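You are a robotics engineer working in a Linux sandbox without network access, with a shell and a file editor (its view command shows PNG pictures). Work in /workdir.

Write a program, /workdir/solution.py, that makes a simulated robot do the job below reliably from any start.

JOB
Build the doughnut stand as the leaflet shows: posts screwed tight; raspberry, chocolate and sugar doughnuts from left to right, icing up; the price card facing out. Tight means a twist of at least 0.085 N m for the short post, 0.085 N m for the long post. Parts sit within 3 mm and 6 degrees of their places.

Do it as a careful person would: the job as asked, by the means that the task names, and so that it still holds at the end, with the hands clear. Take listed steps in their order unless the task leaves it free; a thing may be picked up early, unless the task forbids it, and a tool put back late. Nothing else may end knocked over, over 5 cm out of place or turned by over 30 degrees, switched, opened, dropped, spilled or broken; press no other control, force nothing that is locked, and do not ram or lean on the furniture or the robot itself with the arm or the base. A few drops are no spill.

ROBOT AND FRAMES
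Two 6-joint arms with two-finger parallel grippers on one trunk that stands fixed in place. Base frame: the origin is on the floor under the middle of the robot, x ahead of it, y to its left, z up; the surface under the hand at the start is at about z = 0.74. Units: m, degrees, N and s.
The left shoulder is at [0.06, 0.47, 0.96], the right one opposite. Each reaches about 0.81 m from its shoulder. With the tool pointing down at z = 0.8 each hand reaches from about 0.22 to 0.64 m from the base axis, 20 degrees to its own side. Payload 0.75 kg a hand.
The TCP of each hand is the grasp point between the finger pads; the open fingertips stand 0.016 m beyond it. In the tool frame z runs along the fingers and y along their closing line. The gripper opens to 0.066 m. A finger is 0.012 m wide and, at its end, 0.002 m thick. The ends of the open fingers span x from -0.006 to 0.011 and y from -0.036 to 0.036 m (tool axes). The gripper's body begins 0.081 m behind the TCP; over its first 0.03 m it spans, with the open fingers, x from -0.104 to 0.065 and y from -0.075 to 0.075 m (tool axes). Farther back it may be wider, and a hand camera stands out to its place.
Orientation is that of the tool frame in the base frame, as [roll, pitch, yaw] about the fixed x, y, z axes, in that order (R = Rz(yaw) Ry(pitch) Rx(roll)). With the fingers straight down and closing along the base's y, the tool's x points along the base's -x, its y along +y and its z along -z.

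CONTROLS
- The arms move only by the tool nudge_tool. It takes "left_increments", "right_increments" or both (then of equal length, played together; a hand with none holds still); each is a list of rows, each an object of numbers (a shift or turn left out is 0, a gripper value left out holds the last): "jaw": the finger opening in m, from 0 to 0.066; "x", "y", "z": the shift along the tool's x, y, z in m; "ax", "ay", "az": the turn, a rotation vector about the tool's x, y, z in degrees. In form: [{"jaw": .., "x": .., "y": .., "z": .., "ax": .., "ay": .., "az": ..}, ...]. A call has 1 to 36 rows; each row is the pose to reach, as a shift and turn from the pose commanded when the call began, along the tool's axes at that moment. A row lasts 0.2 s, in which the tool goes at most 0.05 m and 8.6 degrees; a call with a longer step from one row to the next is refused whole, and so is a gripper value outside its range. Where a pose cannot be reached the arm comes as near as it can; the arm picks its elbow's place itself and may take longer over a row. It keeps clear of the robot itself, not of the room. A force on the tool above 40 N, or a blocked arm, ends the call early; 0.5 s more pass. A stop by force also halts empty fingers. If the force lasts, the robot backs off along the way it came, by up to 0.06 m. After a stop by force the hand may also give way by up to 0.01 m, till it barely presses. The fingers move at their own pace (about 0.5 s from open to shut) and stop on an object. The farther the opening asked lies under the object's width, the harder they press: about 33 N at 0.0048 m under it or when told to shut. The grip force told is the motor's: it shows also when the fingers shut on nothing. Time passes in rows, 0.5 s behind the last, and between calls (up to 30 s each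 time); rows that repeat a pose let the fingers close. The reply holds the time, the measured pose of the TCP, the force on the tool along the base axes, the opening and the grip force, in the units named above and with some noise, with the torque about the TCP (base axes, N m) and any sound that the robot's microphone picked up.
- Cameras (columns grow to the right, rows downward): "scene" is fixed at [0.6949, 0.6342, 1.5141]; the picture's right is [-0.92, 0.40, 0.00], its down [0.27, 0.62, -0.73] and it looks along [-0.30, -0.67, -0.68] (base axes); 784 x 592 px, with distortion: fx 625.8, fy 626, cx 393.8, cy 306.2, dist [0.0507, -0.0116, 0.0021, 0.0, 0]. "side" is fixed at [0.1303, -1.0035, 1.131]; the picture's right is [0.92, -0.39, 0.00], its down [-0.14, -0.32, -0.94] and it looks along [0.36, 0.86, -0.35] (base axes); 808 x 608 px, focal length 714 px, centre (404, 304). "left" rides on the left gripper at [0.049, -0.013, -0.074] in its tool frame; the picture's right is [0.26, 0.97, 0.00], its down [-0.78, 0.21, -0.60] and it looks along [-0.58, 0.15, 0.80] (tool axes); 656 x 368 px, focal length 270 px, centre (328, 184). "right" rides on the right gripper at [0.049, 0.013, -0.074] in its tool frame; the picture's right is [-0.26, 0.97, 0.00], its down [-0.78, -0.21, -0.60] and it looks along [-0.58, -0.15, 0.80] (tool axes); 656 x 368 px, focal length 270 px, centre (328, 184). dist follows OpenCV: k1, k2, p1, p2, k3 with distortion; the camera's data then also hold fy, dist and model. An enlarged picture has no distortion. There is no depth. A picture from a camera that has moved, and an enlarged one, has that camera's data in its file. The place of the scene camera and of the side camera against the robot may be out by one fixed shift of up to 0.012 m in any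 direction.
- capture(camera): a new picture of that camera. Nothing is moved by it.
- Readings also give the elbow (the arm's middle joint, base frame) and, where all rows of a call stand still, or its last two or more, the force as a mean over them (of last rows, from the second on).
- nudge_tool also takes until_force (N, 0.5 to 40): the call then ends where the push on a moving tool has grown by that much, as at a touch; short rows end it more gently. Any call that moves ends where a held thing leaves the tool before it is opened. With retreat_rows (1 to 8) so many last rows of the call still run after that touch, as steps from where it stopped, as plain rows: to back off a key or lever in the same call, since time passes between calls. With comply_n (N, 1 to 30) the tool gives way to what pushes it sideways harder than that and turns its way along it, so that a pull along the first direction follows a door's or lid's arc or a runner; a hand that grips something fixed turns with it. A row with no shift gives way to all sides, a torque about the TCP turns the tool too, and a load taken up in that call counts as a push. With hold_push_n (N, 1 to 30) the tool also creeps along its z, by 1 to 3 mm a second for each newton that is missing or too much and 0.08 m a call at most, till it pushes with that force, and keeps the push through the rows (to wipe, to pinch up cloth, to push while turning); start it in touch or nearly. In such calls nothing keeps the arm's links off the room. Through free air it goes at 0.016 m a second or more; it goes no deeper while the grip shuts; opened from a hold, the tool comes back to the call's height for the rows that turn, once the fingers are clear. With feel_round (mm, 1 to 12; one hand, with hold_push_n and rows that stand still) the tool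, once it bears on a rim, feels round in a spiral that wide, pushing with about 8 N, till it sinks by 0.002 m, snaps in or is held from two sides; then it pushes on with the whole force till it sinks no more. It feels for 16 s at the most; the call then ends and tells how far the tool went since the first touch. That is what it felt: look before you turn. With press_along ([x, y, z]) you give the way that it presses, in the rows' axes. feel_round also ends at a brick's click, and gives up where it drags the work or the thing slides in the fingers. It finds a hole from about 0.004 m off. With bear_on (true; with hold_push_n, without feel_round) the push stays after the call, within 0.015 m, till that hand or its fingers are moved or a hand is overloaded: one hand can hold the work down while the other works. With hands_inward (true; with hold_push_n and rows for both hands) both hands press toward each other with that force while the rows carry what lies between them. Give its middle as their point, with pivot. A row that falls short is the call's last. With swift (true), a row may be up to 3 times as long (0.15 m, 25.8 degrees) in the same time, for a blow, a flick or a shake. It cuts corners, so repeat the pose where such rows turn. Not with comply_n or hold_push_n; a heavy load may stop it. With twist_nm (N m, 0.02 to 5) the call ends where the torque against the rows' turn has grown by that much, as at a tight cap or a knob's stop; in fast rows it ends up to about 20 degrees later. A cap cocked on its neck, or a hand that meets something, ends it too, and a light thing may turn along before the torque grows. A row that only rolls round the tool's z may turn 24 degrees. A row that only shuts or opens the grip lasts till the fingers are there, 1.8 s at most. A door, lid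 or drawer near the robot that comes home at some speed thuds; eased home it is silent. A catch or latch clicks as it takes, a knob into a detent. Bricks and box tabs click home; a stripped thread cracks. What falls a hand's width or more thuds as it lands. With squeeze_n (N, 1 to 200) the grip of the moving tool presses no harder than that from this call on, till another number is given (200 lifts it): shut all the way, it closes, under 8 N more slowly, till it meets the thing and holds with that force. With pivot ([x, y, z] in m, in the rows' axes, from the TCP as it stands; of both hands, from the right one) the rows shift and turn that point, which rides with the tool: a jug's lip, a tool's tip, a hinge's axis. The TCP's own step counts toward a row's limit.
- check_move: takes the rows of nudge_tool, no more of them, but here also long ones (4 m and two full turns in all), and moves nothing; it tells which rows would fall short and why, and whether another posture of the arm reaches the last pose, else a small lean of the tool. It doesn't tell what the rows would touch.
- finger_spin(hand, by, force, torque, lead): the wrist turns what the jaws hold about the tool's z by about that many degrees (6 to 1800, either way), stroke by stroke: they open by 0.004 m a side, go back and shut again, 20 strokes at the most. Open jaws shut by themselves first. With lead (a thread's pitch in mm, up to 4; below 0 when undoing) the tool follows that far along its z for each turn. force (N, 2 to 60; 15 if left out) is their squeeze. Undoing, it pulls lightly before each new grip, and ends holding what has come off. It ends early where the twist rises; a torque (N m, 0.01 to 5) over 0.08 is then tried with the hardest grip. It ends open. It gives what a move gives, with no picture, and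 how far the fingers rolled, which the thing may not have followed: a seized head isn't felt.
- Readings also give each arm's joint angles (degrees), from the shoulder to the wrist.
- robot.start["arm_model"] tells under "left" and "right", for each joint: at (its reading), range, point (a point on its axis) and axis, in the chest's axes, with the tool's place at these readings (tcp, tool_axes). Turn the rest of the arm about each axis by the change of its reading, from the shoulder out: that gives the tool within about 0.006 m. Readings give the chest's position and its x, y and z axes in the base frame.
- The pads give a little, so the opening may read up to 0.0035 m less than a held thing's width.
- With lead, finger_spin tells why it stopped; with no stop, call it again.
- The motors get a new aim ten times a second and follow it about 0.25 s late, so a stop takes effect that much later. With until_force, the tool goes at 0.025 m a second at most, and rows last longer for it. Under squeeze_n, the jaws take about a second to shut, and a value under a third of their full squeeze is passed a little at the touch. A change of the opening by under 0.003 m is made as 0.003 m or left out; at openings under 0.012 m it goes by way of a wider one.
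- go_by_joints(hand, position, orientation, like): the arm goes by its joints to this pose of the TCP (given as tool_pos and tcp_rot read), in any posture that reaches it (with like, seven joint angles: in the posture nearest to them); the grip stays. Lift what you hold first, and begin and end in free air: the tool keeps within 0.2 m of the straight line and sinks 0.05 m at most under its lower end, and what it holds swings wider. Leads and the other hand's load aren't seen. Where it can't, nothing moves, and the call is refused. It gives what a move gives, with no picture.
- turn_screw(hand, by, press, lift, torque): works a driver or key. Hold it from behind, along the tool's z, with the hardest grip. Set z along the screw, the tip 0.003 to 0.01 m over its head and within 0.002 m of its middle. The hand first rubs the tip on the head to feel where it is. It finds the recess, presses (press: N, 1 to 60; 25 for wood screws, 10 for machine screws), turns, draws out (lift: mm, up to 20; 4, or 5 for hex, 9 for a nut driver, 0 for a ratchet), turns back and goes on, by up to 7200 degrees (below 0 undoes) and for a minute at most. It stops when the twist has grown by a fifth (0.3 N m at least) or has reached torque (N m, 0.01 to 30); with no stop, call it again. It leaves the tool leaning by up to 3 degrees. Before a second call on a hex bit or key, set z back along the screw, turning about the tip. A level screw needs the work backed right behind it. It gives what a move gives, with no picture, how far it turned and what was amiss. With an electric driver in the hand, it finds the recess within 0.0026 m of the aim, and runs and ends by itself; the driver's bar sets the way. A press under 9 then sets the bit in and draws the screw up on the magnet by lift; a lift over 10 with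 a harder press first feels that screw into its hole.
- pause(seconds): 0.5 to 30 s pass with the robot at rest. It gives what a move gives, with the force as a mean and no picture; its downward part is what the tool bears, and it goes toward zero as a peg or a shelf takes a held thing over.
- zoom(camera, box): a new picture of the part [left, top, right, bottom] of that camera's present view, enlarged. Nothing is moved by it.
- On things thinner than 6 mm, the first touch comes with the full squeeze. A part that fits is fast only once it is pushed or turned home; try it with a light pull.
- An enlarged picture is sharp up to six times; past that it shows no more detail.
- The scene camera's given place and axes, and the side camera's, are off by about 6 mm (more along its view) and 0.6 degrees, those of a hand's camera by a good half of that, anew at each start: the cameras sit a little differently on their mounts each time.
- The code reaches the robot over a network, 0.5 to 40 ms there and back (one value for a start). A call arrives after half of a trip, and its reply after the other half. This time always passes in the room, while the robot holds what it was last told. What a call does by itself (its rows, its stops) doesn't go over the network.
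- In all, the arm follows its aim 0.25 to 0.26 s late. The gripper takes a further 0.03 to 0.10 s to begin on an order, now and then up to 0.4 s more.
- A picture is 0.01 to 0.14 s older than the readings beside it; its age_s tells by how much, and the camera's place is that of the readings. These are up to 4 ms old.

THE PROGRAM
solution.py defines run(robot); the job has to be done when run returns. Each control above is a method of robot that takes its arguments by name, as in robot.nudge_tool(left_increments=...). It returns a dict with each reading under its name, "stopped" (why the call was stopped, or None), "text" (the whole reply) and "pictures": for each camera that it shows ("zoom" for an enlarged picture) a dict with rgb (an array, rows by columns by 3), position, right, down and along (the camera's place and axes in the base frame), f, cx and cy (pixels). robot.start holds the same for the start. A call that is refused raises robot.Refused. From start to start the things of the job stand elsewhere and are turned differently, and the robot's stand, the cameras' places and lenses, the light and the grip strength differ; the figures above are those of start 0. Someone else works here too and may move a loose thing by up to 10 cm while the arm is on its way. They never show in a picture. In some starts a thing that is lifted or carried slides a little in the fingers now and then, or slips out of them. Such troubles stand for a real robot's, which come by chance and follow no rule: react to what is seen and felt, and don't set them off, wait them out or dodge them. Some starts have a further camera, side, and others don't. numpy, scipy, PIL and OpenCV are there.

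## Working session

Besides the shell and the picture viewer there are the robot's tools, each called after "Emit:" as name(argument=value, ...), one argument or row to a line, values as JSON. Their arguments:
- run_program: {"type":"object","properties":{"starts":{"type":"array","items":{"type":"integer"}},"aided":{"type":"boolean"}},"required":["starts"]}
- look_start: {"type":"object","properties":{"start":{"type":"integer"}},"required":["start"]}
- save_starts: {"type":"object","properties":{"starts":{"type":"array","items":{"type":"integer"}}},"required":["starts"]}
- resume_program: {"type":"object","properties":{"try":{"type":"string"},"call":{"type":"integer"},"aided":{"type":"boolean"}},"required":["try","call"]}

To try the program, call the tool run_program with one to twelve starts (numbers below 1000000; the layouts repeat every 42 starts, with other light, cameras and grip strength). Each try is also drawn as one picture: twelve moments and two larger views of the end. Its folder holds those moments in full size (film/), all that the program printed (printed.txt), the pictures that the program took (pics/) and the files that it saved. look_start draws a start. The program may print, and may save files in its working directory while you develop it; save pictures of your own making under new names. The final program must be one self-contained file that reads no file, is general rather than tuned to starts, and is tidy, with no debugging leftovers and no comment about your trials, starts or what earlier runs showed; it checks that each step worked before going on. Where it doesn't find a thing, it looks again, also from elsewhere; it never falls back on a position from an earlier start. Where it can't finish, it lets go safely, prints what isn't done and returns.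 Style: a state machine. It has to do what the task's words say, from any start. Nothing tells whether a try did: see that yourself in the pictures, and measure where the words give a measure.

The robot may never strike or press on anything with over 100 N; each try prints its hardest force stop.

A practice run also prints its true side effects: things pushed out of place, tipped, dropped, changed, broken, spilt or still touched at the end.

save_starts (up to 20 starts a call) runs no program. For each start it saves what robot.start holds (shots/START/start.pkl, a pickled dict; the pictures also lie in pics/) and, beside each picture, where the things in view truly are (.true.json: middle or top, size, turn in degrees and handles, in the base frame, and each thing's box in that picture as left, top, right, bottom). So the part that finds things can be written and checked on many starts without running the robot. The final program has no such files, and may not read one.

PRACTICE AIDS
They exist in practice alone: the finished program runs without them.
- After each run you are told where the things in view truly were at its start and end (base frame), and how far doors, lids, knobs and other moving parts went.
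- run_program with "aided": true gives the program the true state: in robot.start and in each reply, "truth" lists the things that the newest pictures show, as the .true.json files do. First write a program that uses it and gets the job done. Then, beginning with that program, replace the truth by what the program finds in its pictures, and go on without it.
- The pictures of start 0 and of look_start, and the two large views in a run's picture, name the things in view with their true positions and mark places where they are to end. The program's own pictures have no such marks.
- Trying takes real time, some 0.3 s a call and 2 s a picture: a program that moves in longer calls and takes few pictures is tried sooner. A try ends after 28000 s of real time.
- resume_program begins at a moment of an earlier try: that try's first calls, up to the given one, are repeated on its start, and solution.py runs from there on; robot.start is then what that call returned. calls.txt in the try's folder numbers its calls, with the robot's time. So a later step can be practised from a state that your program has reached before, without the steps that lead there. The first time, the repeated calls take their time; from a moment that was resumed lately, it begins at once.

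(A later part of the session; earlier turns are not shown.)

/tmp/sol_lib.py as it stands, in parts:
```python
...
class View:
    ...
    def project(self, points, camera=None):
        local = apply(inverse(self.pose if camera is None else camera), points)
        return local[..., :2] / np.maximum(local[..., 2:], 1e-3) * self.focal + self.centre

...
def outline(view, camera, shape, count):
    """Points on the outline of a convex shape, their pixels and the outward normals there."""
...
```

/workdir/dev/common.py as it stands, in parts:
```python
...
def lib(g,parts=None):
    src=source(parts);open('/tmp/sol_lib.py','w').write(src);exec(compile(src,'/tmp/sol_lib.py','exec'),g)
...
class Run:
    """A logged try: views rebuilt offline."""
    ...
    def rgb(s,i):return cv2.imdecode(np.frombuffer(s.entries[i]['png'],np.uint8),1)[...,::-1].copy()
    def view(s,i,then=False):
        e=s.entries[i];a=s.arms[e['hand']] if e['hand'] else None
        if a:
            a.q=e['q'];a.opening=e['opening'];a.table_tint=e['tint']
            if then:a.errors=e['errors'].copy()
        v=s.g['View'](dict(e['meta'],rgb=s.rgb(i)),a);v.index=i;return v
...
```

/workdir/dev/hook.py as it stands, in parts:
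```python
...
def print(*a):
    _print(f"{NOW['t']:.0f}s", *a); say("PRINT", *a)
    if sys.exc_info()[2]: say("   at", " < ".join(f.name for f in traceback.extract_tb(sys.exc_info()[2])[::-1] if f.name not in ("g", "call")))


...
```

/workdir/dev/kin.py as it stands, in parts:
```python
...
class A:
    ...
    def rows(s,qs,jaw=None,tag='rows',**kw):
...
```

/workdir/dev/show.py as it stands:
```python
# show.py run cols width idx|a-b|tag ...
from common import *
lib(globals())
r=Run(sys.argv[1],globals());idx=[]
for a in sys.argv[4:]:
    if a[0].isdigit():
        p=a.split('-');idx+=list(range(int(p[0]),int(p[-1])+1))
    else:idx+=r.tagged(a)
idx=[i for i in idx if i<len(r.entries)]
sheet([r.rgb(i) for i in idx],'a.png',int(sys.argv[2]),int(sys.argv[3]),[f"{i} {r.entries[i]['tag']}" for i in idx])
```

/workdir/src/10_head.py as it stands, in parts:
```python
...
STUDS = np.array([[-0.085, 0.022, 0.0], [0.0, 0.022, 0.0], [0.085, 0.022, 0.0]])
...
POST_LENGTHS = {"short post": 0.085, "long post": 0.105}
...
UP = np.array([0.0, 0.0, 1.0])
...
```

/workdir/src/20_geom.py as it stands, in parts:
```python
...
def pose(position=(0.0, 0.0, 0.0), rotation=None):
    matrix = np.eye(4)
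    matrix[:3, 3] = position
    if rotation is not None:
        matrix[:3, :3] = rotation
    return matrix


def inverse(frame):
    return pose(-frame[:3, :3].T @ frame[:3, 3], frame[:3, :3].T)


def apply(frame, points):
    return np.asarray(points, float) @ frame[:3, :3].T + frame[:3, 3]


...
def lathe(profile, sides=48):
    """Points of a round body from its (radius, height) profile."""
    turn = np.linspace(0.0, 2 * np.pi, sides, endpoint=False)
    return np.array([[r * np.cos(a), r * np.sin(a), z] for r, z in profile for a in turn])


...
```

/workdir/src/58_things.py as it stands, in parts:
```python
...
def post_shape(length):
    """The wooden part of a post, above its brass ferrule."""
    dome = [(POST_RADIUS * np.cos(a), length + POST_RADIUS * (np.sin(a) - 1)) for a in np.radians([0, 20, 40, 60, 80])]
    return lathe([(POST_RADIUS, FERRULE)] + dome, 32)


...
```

```bash
cd /workdir && cut -c1-150 runs/021_start1/trace.txt | head -175
```

```text
0s c0 v-1 survey
28s c21 v8 calibrate
74s c39 v16 calibrated 1.25 8
103s c58 v25 calibrate
137s c75 v33 calibrated 1.06 16
137s c75 v33 bench {'disc': 3, 'card': 1, 'raspberry': 3, 'chocolate': 4, 'sugar': 3, 'short post': 2, 'long post': 1} ['long post', 'short post', 'sh
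137s c75 v33 drag left [-27.5  47.6   0. ] tilt 20
156s c78 v34    veins 93 [-0.3 -0.5  0.4  0. ]
177s c93 v34 find_base
180s c95 v35    veins 219 [ 0.2 -0.8 -0.4 -0.1]
180s c95 v35    base [476.8  82.3] 23
180s c95 v35 drag left [-30.  52.   0.] tilt 0
185s c97 v36    veins 90 [ 0.1 -0.4  0.4  0. ]
204s c110 v36 find_base
207s c112 v37    veins 219 [-0.1 -0.5 -0.6 -0.1]
207s c112 v37    base [444.7 132.4] 23
207s c112 v37 pick left disc [496. 492. 740.] tilt 0 az 10
212s c114 v38    fit disc  [ 1.  -1.3  1.5  0.5 -0.3  0. ] s1.00
213s c116 v39    fit disc  [-0.3  0.1 -0.3 -0.1  0.4 -0. ] s1.00
221s c124 v40    fit disc held [-0.6  0.3 -0.2 -0.3 -0.1  0. ] s0.99
221s c124 v40    picked True 0.057 29.3
221s c124 v40 fit_disc 0
225s c126 v41    veins 58 [-1.1  1.2  1.1 -0. ]
225s c126 v41    fit disc held [ 0.   0.   0.1  0.2  0.3 -0. ] s0.91
237s c140 v41    press 5.6 of 6.5 [ 0.9 -0.2]
240s c144 v41    press 17.1 of 17.0 [ 0.6 -0.3]
243s c146 v41 pick left disc [456. 308. 740.] tilt 0 az -20
246s c148 v42    fit disc  [ 0.3  1.3  0.7  0.6 -0.7 -0. ] s0.94
248s c150 v43    fit disc  [-0.   0.  -0.2  0.3  0.4 -0. ] s0.99
253s c155 v44    fit disc held [-0.1  0.4 -0.5 -0.  -0.7 -0. ] s1.00
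253s c155 v44    picked True 0.056 28.7
253s c155 v44 fit_disc 1
257s c157 v45    veins 57 [-0.3  0.7  0.8 -0. ]
257s c157 v45    fit disc held [-0.3  0.2  0.6 -0.5  1.1  0. ] s0.91
263s c164 v45    press 6.2 of 6.5 [ 0.  -0.8]
267s c168 v45    press 16.5 of 17.0 [ 0.5 -0. ]
270s c170 v45 pick left disc [628. 496. 740.] tilt 0 az 10
275s c172 v46    fit disc  [ 2.4  1.7  2.5  0.1 -0.5  0. ] s1.00
276s c174 v47    fit disc  [-0.1 -0.  -0.1 -0.   0.2  0. ] s0.99
282s c179 v48    fit disc held [ 0.3  0.4 -0.4 -0.1 -0.4 -0. ] s1.00
282s c179 v48    picked True 0.057 28.9
282s c179 v48 fit_disc 2
288s c181 v49    veins 20 [-0.3  0.1 -0.4 -0.1]
288s c181 v49    fit disc held [-0.1  0.   0.2 -0.3  0.2  0. ] s0.88
294s c188 v49    press 5.4 of 6.5 [ 1.3 -1.5]
298s c192 v49    press 15.7 of 17.0 [ 0. -1.]
301s c194 v49 pick left long post [648.1 395.2 747.4] tilt 10 az -0
307s c198 v51    fit long post  [ 0.8 -0.4  4.6  0.   0.3  0. ] s0.87
309s c200 v52    fit long post  [-0.1  0.2  0.1  0.3  0.   0. ] s0.88
315s c204 v52    picked True 0.0125 28.7
315s c204 v52 stand_post 1
320s c206 v53    veins 121 [-0.1  0.1  0.1 -0.1]
320s c206 v53    fit long post held [-0.6 -1.7  1.6  0.8  0.2  0. ] s0.99
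330s c218 v53    press 0.6 of 8.0 [ 2.3 -2.1]
333s c221 v54    veins 119 [-0.4  0.  -0.2 -0.2]
333s c221 v54    fit long post held [ 0.2 -0.5 -0.6 -0.4 -0.2 -0. ] s1.00
344s c234 v54    press 1.1 of 8.0 [ 0.3 -0.5]
347s c237 v55    veins 121 [-0.2  0.2  0.1 -0.2]
347s c237 v55    fit long post held [-1.1  1.2  0.6  1.2  0.9  0. ] s0.99
358s c250 v55    press 0.2 of 8.0 [ 3.1 -2.3]
361s c253 v56    veins 123 [-0.3  0.3  0.1 -0.2]
361s c253 v56    fit long post held [ 1.   0.5  0.1  0.2 -0.7  0. ] s1.00
370s c264 v56    press -3.4 of 8.0 [ 3.3 -2.6]
373s c267 v57    veins 119 [-0.4  0.1  0.  -0.2]
373s c267 v57    fit long post held [-0.7  0.5  0.3  0.5  0.6  0. ] s1.00
380s c275 v57    press 0.1 of 8.0 [ 2.1 -1.8]
383s c278 v58    veins 121 [-0.1  0.2 -0.  -0.2]
383s c278 v58    fit long post held [ 0.7 -0.5 -0.6 -0.6 -0.7 -0. ] s0.99
390s c286 v58    press 0.9 of 8.0 [ 1.1 -0.4]
393s c289 v59    veins 124 [-0.2  0.2 -0.2 -0.2]
393s c289 v59    fit long post held [-1.6  1.9 -1.1  0.8  0.8  0. ] s0.99
402s c300 v59    press -3.4 of 8.0 [ 2.6 -2.1]
405s c303 v60    veins 123 [-0.3  0.3 -0.1 -0.2]
405s c303 v60    fit long post held [ 0.9 -1.4  1.  -0.6 -0.4  0. ] s0.99
414s c314 v60    press -3.7 of 8.0 [ 2.  -3.7]
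416s c317 v61    veins 120 [ 0.   0.1  0.1 -0.2]
416s c317 v61    fit long post held [ 2.3 -3.2  1.2 -1.6 -1.2  0. ] s0.95
426s c328 v61    press -3.2 of 8.0 [ 1.9 -3.3]
428s c331 v62    veins 98 [-0.2  0.1 -0.3 -0.2]
428s c331 v62    fit long post held [ 1.  -7.2  0.1 -5.1 -1.   0. ] s1.00
437s c342 v62    press -2.9 of 8.0 [ 2.5 -1.7]
438s c343 v62 PRINT Setback in POSTS: the post does not go on to its stud
438s c343 v62    at stand_post < posts < work
442s c345 v62 find_base
445s c347 v63    veins 63 [-0.1 -0.8 -1.5  0. ]
445s c347 v63 stand_post 1
449s c349 v64    veins 46 [-0.9 -0.4  0.1 -0.1]
449s c349 v64    fit long post held [-0.6 -3.4  0.7 -2.2  0.4  0. ] s0.97
458s c360 v64    press -2.8 of 8.0 [ 1.9 -0.8]
461s c363 v65    veins 45 [-1.1 -0.5  0.1 -0. ]
461s c363 v65    fit long post held [ 0.2 -3.6  0.5 -2.  -0.   0. ] s0.99
470s c373 v65    press -2.9 of 8.0 [ 2.6 -2.4]
472s c376 v66    veins 33 [-0.8 -0.4 -0.1 -0. ]
472s c376 v66    fit long post held [ 1.6 -2.3 -0.  -1.9 -1.2  0. ] s0.98
478s c382 v66    press -2.8 of 8.0 [ 3.4 -1.5]
480s c385 v67    veins 36 [-1.  -0.5  0.2 -0. ]
480s c385 v67    fit long post held [ 0.9 -5.5  1.2 -2.6 -0.1  0. ] s0.97
490s c396 v67    press -2.9 of 8.0 [ 3.7 -1.3]
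492s c399 v68    veins 32 [-1.1 -0.3  0.3 -0.1]
492s c399 v68    fit long post held [ 0.2 -5.9  0.6 -4.8 -0.7  0. ] s1.00
499s c407 v68    press -2.3 of 8.0 [ 3.2 -1.7]
502s c410 v69    veins 33 [-1.4  0.   0.6 -0.1]
502s c410 v69    fit long post held [ 1.8 -6.2 -0.1 -4.3 -1.2  0. ] s0.99
507s c415 v69    press -1.5 of 8.0 [ 2.5 -1.7]
510s c418 v70    veins 30 [-1.4 -0.4  0.1  0. ]
510s c418 v70    fit long post held [ 0.1 -3.5  0.4 -2.2 -0.1  0. ] s1.00
519s c430 v70    press -2.2 of 8.0 [ 1.9 -1.1]
522s c433 v71    veins 29 [-1.1 -0.4 -0.  -0.1]
522s c433 v71    fit long post held [ 0.5 -3.5  0.3 -1.9 -0.2  0. ] s1.00
534s c447 v71    press 2.3 of 8.0 [0.  2.3]
536s c450 v71    play 0.0
540s c453 v71 tighten 1
543s c455 v72    veins 91 [-0.7  0.1  0.7 -0. ]
543s c455 v72    fit long post  [-0.4  2.   2.8  1.6 -0.5  0. ] s0.91
557s c464 v72    roll 300 True q5 -151 [435.4 151.6 877.4] 28.5 0.05
570s c472 v72    roll 300 True q5 -150 [435.  151.5 876.3] 28.9 0.05
584s c479 v72    roll 300 True q5 -150 [434.8 151.6 874.7] 29.3 0.08
599s c487 v72    roll 300 True q5 -150 [434.6 151.6 874.3] 29.1 0.13
612s c493 v72    roll 300 False q5 -138 [435.3 151.5 873. ] 28.8 -0.1
622s c499 v72    roll 40 True q5 109 [436.7 153.9 874.3] 28.7 0.19
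631s c503 v72    roll 24 True q5 125 [436.  151.2 874.7] 28.8 0.11
637s c509 v72    roll 300 False q5 108 [436.9 154.7 873.1] 29.4 -0.14
646s c517 v72    roll 40 True q5 109 [436.4 153.9 874.2] 29.2 0.17
656s c521 v72    roll 24 True q5 126 [435.9 152.1 874.4] 29.0 0.15
665s c528 v72    roll 300 True q5 -150 [441.5 152.  872.4] 29.2 0.06
681s c535 v72    roll 300 True q5 -150 [443.3 151.7 872.8] 29.4 0.07
690s c541 v72    roll 300 False q5 107 [436.1 152.6 874.3] 28.2 -0.15
697s c546 v72    roll 40 True q5 109 [436.  152.2 874.7] 28.4 0.17
705s c550 v72    roll 24 True q5 125 [435.9 153.2 875.1] 28.9 0.15
717s c555 v72    roll 300 True q5 -150 [435.5 151.6 871.5] 28.9 0.1
720s c557 v72 PRINT Setback in POSTS: the post does not come tight
720s c557 v72    at tighten < posts < work
724s c560 v72 survey
780s c598 v90 find_base
784s c600 v91    veins 106 [ 0.9  0.8 -0.8 -0.2]
784s c600 v91 bench {'disc': 0, 'card': 1, 'raspberry': 3, 'chocolate': 4, 'sugar': 3, 'short post': 2, 'long post': 0} [None, 'short post', 'short po
784s c600 v91 tighten 1
796s c603 v92    veins 87 [-0.7 -0.   0.4  0. ]
796s c603 v92    fit long post  [-0.3  1.9 -0.8  1.2 -0.5  0. ] s0.94
811s c609 v92    roll 300 True q5 -150 [441.8 151.5 875.9] 29.2 0.17
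822s c617 v92    roll 300 False q5 106 [435.5 150.7 876.4] 29.4 -0.14
831s c625 v92    roll 40 True q5 110 [435.7 151.4 876.7] 29.0 0.18
841s c630 v92    roll 24 False q5 131 [435.6 152.8 875.4] 29.0 -0.02
844s c633 v92 pick left short post [636.4 336.6 748. ] tilt 10 az -10
855s c637 v94    fit short post  [ 1.2 -0.4  2.7  0.   0.3  0. ] s0.93
856s c639 v95    fit short post  [ 0.1  0.4  0.2  0.4 -0.1  0. ] s0.92
863s c644 v95    picked True 0.0125 29.4
863s c644 v95 stand_post 0
868s c646 v96    veins 41 [-1.   0.6 -0.6 -0.1]
868s c646 v96    fit short post held [-0.4 -0.8  1.7  1.5 -0.1 -0. ] s0.97
877s c655 v96    press 1.6 of 8.0 [-1.1 -0.2]
880s c658 v96    play 0.5
883s c661 v96 tighten 0
886s c663 v97    veins 63 [-0.9  1.2  0.1 -0.2]
886s c663 v97    fit short post  [-0.4  0.8  0.8  1.1 -0.5 -0. ] s1.00
898s c669 v97    roll 300 True q5 -150 [355.3 120.6 856.9] 29.4 0.1
910s c675 v97    roll 300 True q5 -150 [355.5 120.4 855.4] 29.1 0.09
921s c681 v97    roll 300 True q5 -150 [355.7 120.5 854.7] 29.1 0.09
936s c687 v97    roll 300 True q5 -150 [355.1 120.8 853.7] 28.5 0.07
950s c693 v97    roll 300 True q5 -150 [357.1 120.2 852.4] 29.3 0.17
964s c699 v97    roll 300 True q5 -150 [357.6 120.2 851.3] 28.9 0.12
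978s c705 v97    roll 300 True q5 -149 [363.1 120.1 852.4] 29.1 0.15
989s c712 v97    roll 300 False q5 82 [355.4 121.3 852.6] 29.0 -0.12
996s c718 v97    roll 40 True q5 110 [355.7 121.  852.5] 29.4 0.12
1007s c723 v97    roll 24 True q5 127 [356.1 122.3 853.3] 29.2 0.18
1018s c729 v97    roll 300 True q5 -150 [358.4 121.5 851.3] 29.3 0.16
1033s c735 v97    roll 300 True q5 -149 [358.1 121.3 851.4] 28.6 0.16
1035s c737 v97 PRINT Setback in POSTS: the post does not come tight
1035s c737 v97    at tighten < posts < work
1040s c740 v97 survey
1097s c778 v115 find_base
1100s c780 v116    veins 105 [ 0.9  0.7 -0.8 -0.2]
1100s c780 v116 bench {'disc': 0, 'card': 1, 'raspberry': 3, 'chocolate': 4, 'sugar': 3, 'short post': 1, 'long post': 0} [None, None, 'short post'] b
1100s c780 v116 tighten 0
1113s c783 v117    veins 62 [-0.6  0.8  0.1 -0. ]
```

```bash
cd /workdir && cut -c1-150 runs/021_start1/trace.txt | tail -n +176; cd dev; python3 - <<'E'
from common import *
lib(globals())
r=Run('021',globals())
for c in r.calls:
    if 784<=c['n']<=800 or 484<=c['n']<=503:
        k=c['kw'];rows=k.get('left_increments',[{}]);p=c['reply']
        if 't' in p:print(c['n'],c['name'][:5],len(rows),{a:round(b,3) for a,b in rows[-1].items() if abs(b)>1e-3 and a not in('ax','ay')},p['t'],np.array(p['left_tool_pos'])*1e3,p['left_joint angles'][6],p['left_opening'],p['left_force'],p['left_torque'][2],(p['stopped'] or '')[:16])
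E
python3 show.py 021 3 600 52 53 96 97 117 137
```

```text
1113s c783 v117    fit short post  [-0.5  0.7 -1.8  0.3 -0.6  0. ] s0.99
1127s c789 v117 STOP stopped in row 16 (left hand): the held thing left the tool; the commanded pose is now the measured one
1127s c789 v117    roll 300 False q5 -132 [370.3 128.2 856.9] 22.9 -0.01
1138s c796 v117 PRINT Setback in POSTS: the fingers missed the post on its stud
1138s c796 v117    at take_post < tighten < posts < work
1142s c799 v117 survey
1194s c836 v135 find_base
1198s c838 v136    veins 103 [ 1.4  0.7 -1.2 -0.2]
1198s c838 v136 bench {'disc': 0, 'card': 1, 'raspberry': 3, 'chocolate': 4, 'sugar': 3, 'short post': 1, 'long post': 0} [None, None, 'short post'] b
1198s c838 v136 tighten 0
1211s c841 v137    veins 48 [-0.8  0.5  0.2 -0. ]
1211s c841 v137    fit short post  [-0.8  0.5 -1.8  0.1 -0.5  0. ] s1.00
1226s c847 v137 STOP stopped in row 16 (left hand): the held thing left the tool; the commanded pose is now the measured one
1226s c847 v137    roll 300 False q5 -150 [376.4 100.9 857.4] 22.6 -0.02
1236s c854 v137 PRINT Setback in POSTS: the fingers missed the post on its stud
1236s c854 v137    at take_post < tighten < posts < work
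484 nudge 1 {'az': -0.134, 'jaw': 0.03} 591.0 [434.3 158.8 873.7] 148.8 0.0295 [0.7, 0.5, 0.3] 0.01 
485 nudge 5 {'y': -0.004, 'z': -0.002, 'az': 0.002} 592.6 [433.3 158.5 873.8] 148.8 0.0125 [-2.9, 2.6, 0.2] 0.04 
486 nudge 1 {'x': -0.005, 'z': 0.01, 'az': -0.517} 593.3 [433.5 158.6 873.7] 148.8 0.0125 [-0.9, -0.7, 6.4] -0.06 
487 nudge 16 {'az': 300.0} 598.6 [432.7 157.3 872.5] -150.5 0.0125 [-0.6, -1.9, 8.9] 0.13 
488 nudge 2 {'y': 0.006, 'z': -0.009, 'az': 0.087, 'jaw': 0.03} 599.6 [433.1 157.4 872. ] -150.6 0.0295 [-1.1, 0.7, -0.9] 0.03 
489 nudge 16 {'az': -300.597, 'jaw': 0.03} 603.3 [434.1 157.  872.5] 149.1 0.0295 [1.8, -1.9, -0.7] -0.03 
490 nudge 1 {'x': -0.003, 'y': -0.005, 'az': 0.63, 'jaw': 0.03} 604.0 [434.6 159.2 872.4] 149.1 0.0295 [-0.3, -0.3, -0.5] 0.07 
491 nudge 5 {'x': 0.002, 'y': 0.003, 'az': 0.311} 605.5 [433.2 158.6 872.5] 148.9 0.0123 [-2.7, 1.8, -0.3] 0.01 
492 nudge 1 {'x': -0.003, 'z': 0.003, 'az': -0.373} 606.3 [433.3 158.6 872.4] 148.9 0.0123 [0.6, -0.7, 4.2] -0.01 
493 nudge 16 {'az': 300.0} 611.5 [433.2 157.3 871.4] -137.8 0.0125 [0.8, -0.3, -0.1] -0.1 stopped in row 1
494 nudge 2 {'jaw': 0.03} 612.6 [433.  156.9 871.4] -137.7 0.0295 [0.8, -0.7, 0.4] -0.06 
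495 go_by 1 {} 613.4 [432.7 156.6 871.5] -137.7 0.0295 [0.9, -0.6, 0.3] -0.02 
496 nudge 15 {'az': -287.717, 'jaw': 0.03} 616.9 [432.6 155.8 871.5] 148.7 0.0295 [2.8, -1.8, 0.7] -0.02 
497 nudge 1 {'x': -0.002, 'y': -0.006, 'z': -0.004, 'az': 0.878, 'jaw': 0.03} 617.6 [433.9 159.3 872.4] 149.1 0.0295 [-1.3, 2.1, -1.0] 0.04 
498 nudge 5 {'y': 0.004, 'z': 0.002, 'az': 0.098} 619.1 [433.1 158.9 872.8] 149.0 0.0125 [-2.0, 1.7, 1.0] 0.02 
499 nudge 9 {'az': 40.0} 621.5 [434.7 159.6 872.6] 109.1 0.0123 [-0.7, -0.4, -0.6] 0.19 
500 nudge 2 {'az': -0.225, 'jaw': 0.03} 622.4 [434.2 159.3 872.7] 108.9 0.0302 [-1.8, 1.5, -0.6] 0.05 
501 nudge 3 {'az': -41.101, 'jaw': 0.03} 623.5 [434.3 158.6 872.9] 149.0 0.0302 [1.3, -0.9, -0.1] -0.07 
502 nudge 5 {'az': 1.123} 625.0 [433.4 158.  872.7] 148.9 0.0125 [-2.3, 1.4, -0.7] 0.09 
503 nudge 17 {'az': 24.0} 631.0 [433.9 156.9 873. ] 125.2 0.0125 [0.7, -1.1, 0.7] 0.11 
784 nudge 6 {'x': 0.007, 'y': -0.005, 'z': 0.04, 'az': -0.105, 'jaw': 0.036} 1115.1 [354.7 130.6 855. ] -25.2 0.0355 [0.2, -0.4, 2.0] 0.01 
785 nudge 2 {'x': -0.002, 'y': 0.004, 'z': -0.009, 'az': -0.351, 'jaw': 0.03} 1116.0 [354.2 131.  854.6] -25.2 0.0295 [-1.5, 1.7, -0.2] -0.03 
786 nudge 9 {'az': -175.197, 'jaw': 0.03} 1118.3 [354.4 129.9 854.8] 149.1 0.0295 [0.2, 1.1, -1.7] -0.05 
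787 nudge 5 {'az': 0.821} 1119.9 [354.  130.6 855. ] 149.4 0.0125 [-1.5, 0.0, 0.1] 0.1 
788 nudge 1 {'x': -0.001, 'y': 0.003, 'z': 0.003, 'az': 0.282} 1120.6 [354.  130.7 854.9] 149.4 0.0125 [0.1, 1.1, 3.1] 0.09 
789 nudge 16 {'az': 300.0} 1126.8 [368.7 134.2 855.2] -132.2 0.0 [1.5, -3.1, 0.7] -0.01 stopped in row 1
790 nudge 2 {'jaw': 0.03} 1128.0 [368.8 134.4 855.2] -132.2 0.03 [0.7, 0.1, -0.3] -0.01 
791 go_by 1 {} 1128.7 [368.5 134.7 855.2] -132.2 0.03 [0.9, -0.7, -1.5] -0.01 
792 nudge 15 {'az': -282.177, 'jaw': 0.03} 1132.2 [334.8 104.3 857.8] 149.0 0.0278 [-12.1, -10.6, 0.5] -0.35 
793 nudge 4 {'x': 0.002, 'y': 0.012, 'z': 0.003, 'az': 4.837, 'jaw': 0.03} 1133.6 [334.3 107.9 859.3] 145.5 0.029 [-7.5, -3.4, 2.3] -0.11 
794 nudge 4 {'x': -0.006, 'y': 0.004, 'z': 0.006, 'az': -0.502, 'jaw': 0.03} 1134.9 [334.  108.9 859.2] 145.7 0.029 [-2.6, -9.8, 7.9] -0.24 
795 nudge 3 {'az': 0.261, 'jaw': 0.03} 1136.0 [333.8 109.3 858.9] 145.7 0.029 [-3.9, -9.7, 7.0] -0.17 
796 nudge 5 {'x': 0.024, 'y': 0.022, 'z': -0.013, 'az': 3.144} 1137.6 [332.3 111.  856. ] 145.9 0.0 [1.5, -1.6, -1.4] -0.04 
797 pause 1 {} 1139.1 [332.3 110.9 856.2] 145.9 0.0 [1.3, -2.2, -1.1] 0.0 
798 nudge 3 {'x': -0.002, 'y': 0.001, 'z': 0.003, 'az': 0.015, 'jaw': 0.012} 1140.2 [333.  110.2 856. ] 145.9 0.012 [2.8, -1.8, -1.1] -0.04 
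799 nudge 7 {'x': 0.002, 'y': -0.005, 'z': -0.049, 'az': -0.356, 'jaw': 0.012} 1142.2 [333.6 110.9 898.8] 145.8 0.012 [0.0, -0.2, -2.4] 0.02 
800 nudge 24 {'x': -0.365, 'y': -0.015, 'z': -0.131, 'az': 92.705, 'jaw': 0.012} 1147.5 [ 329.3  474.3 1027.9] -0.3 0.012 [3.0, -0.5, 0.4] 0.03 
```

View /workdir/out/a.png

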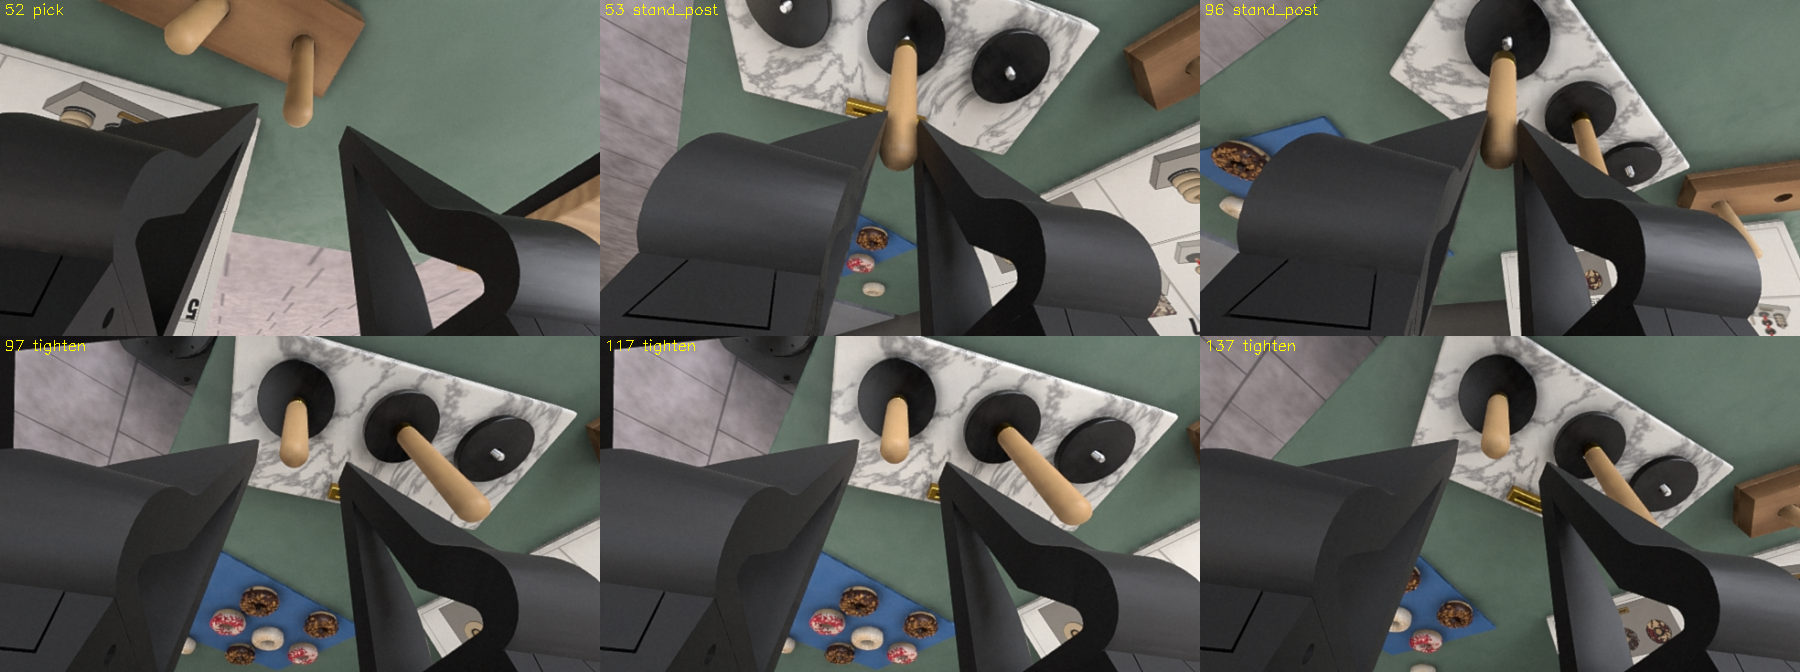

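```bash
cd /workdir/dev && cat > t18.py <<'E'
from common import *
lib(globals())
r=Run('021',globals());ims=[]
for i,kind,k,z in((72,'long post',1,.013),(92,'long post',1,.009),(97,'short post',0,.013),(117,'short post',0,.009),(97,'long post',1,.009),(63,None,0,0)):
    if kind is None:continue
    v=r.view(i);B=[n for n in r.notes if n.get('what')=='veins' and n['view']==i][-1]['found'];P=B@pose(STUDS[k]+z*UP);L=POST_LENGTHS[kind]
    S=8;c=v.project(apply(P,[(0,0,0),(0,0,L)]));lo=np.maximum(c.min(0)-22,0).astype(int);hi=(c.max(0)+22).astype(int)
    im=cv2.resize(v.rgb[lo[1]:hi[1],lo[0]:hi[0]],None,fx=S,fy=S,interpolation=cv2.INTER_CUBIC)
    def dots(p,col):
        for u in v.project(apply(P,p)):cv2.circle(im,tuple(((u-lo+.5)*S).astype(int)),1,col,-1)
    dots(lathe([(.007,0)],40),(255,0,0));dots(lathe([(.007,.007)],40),(0,255,0));dots(lathe([(.007,.012)],40),(0,120,255))
    pts,_,_=outline(v,inverse(P)@v.pose,post_shape(L),100);dots(pts,(255,255,255));ims.append(cv2.resize(im,(int(im.shape[1]*800/im.shape[0]),800)))
cv2.imwrite('../out/a.png',np.hstack(ims)[...,::-1])
E
python3 t18.py
```

```text
(no output)
```

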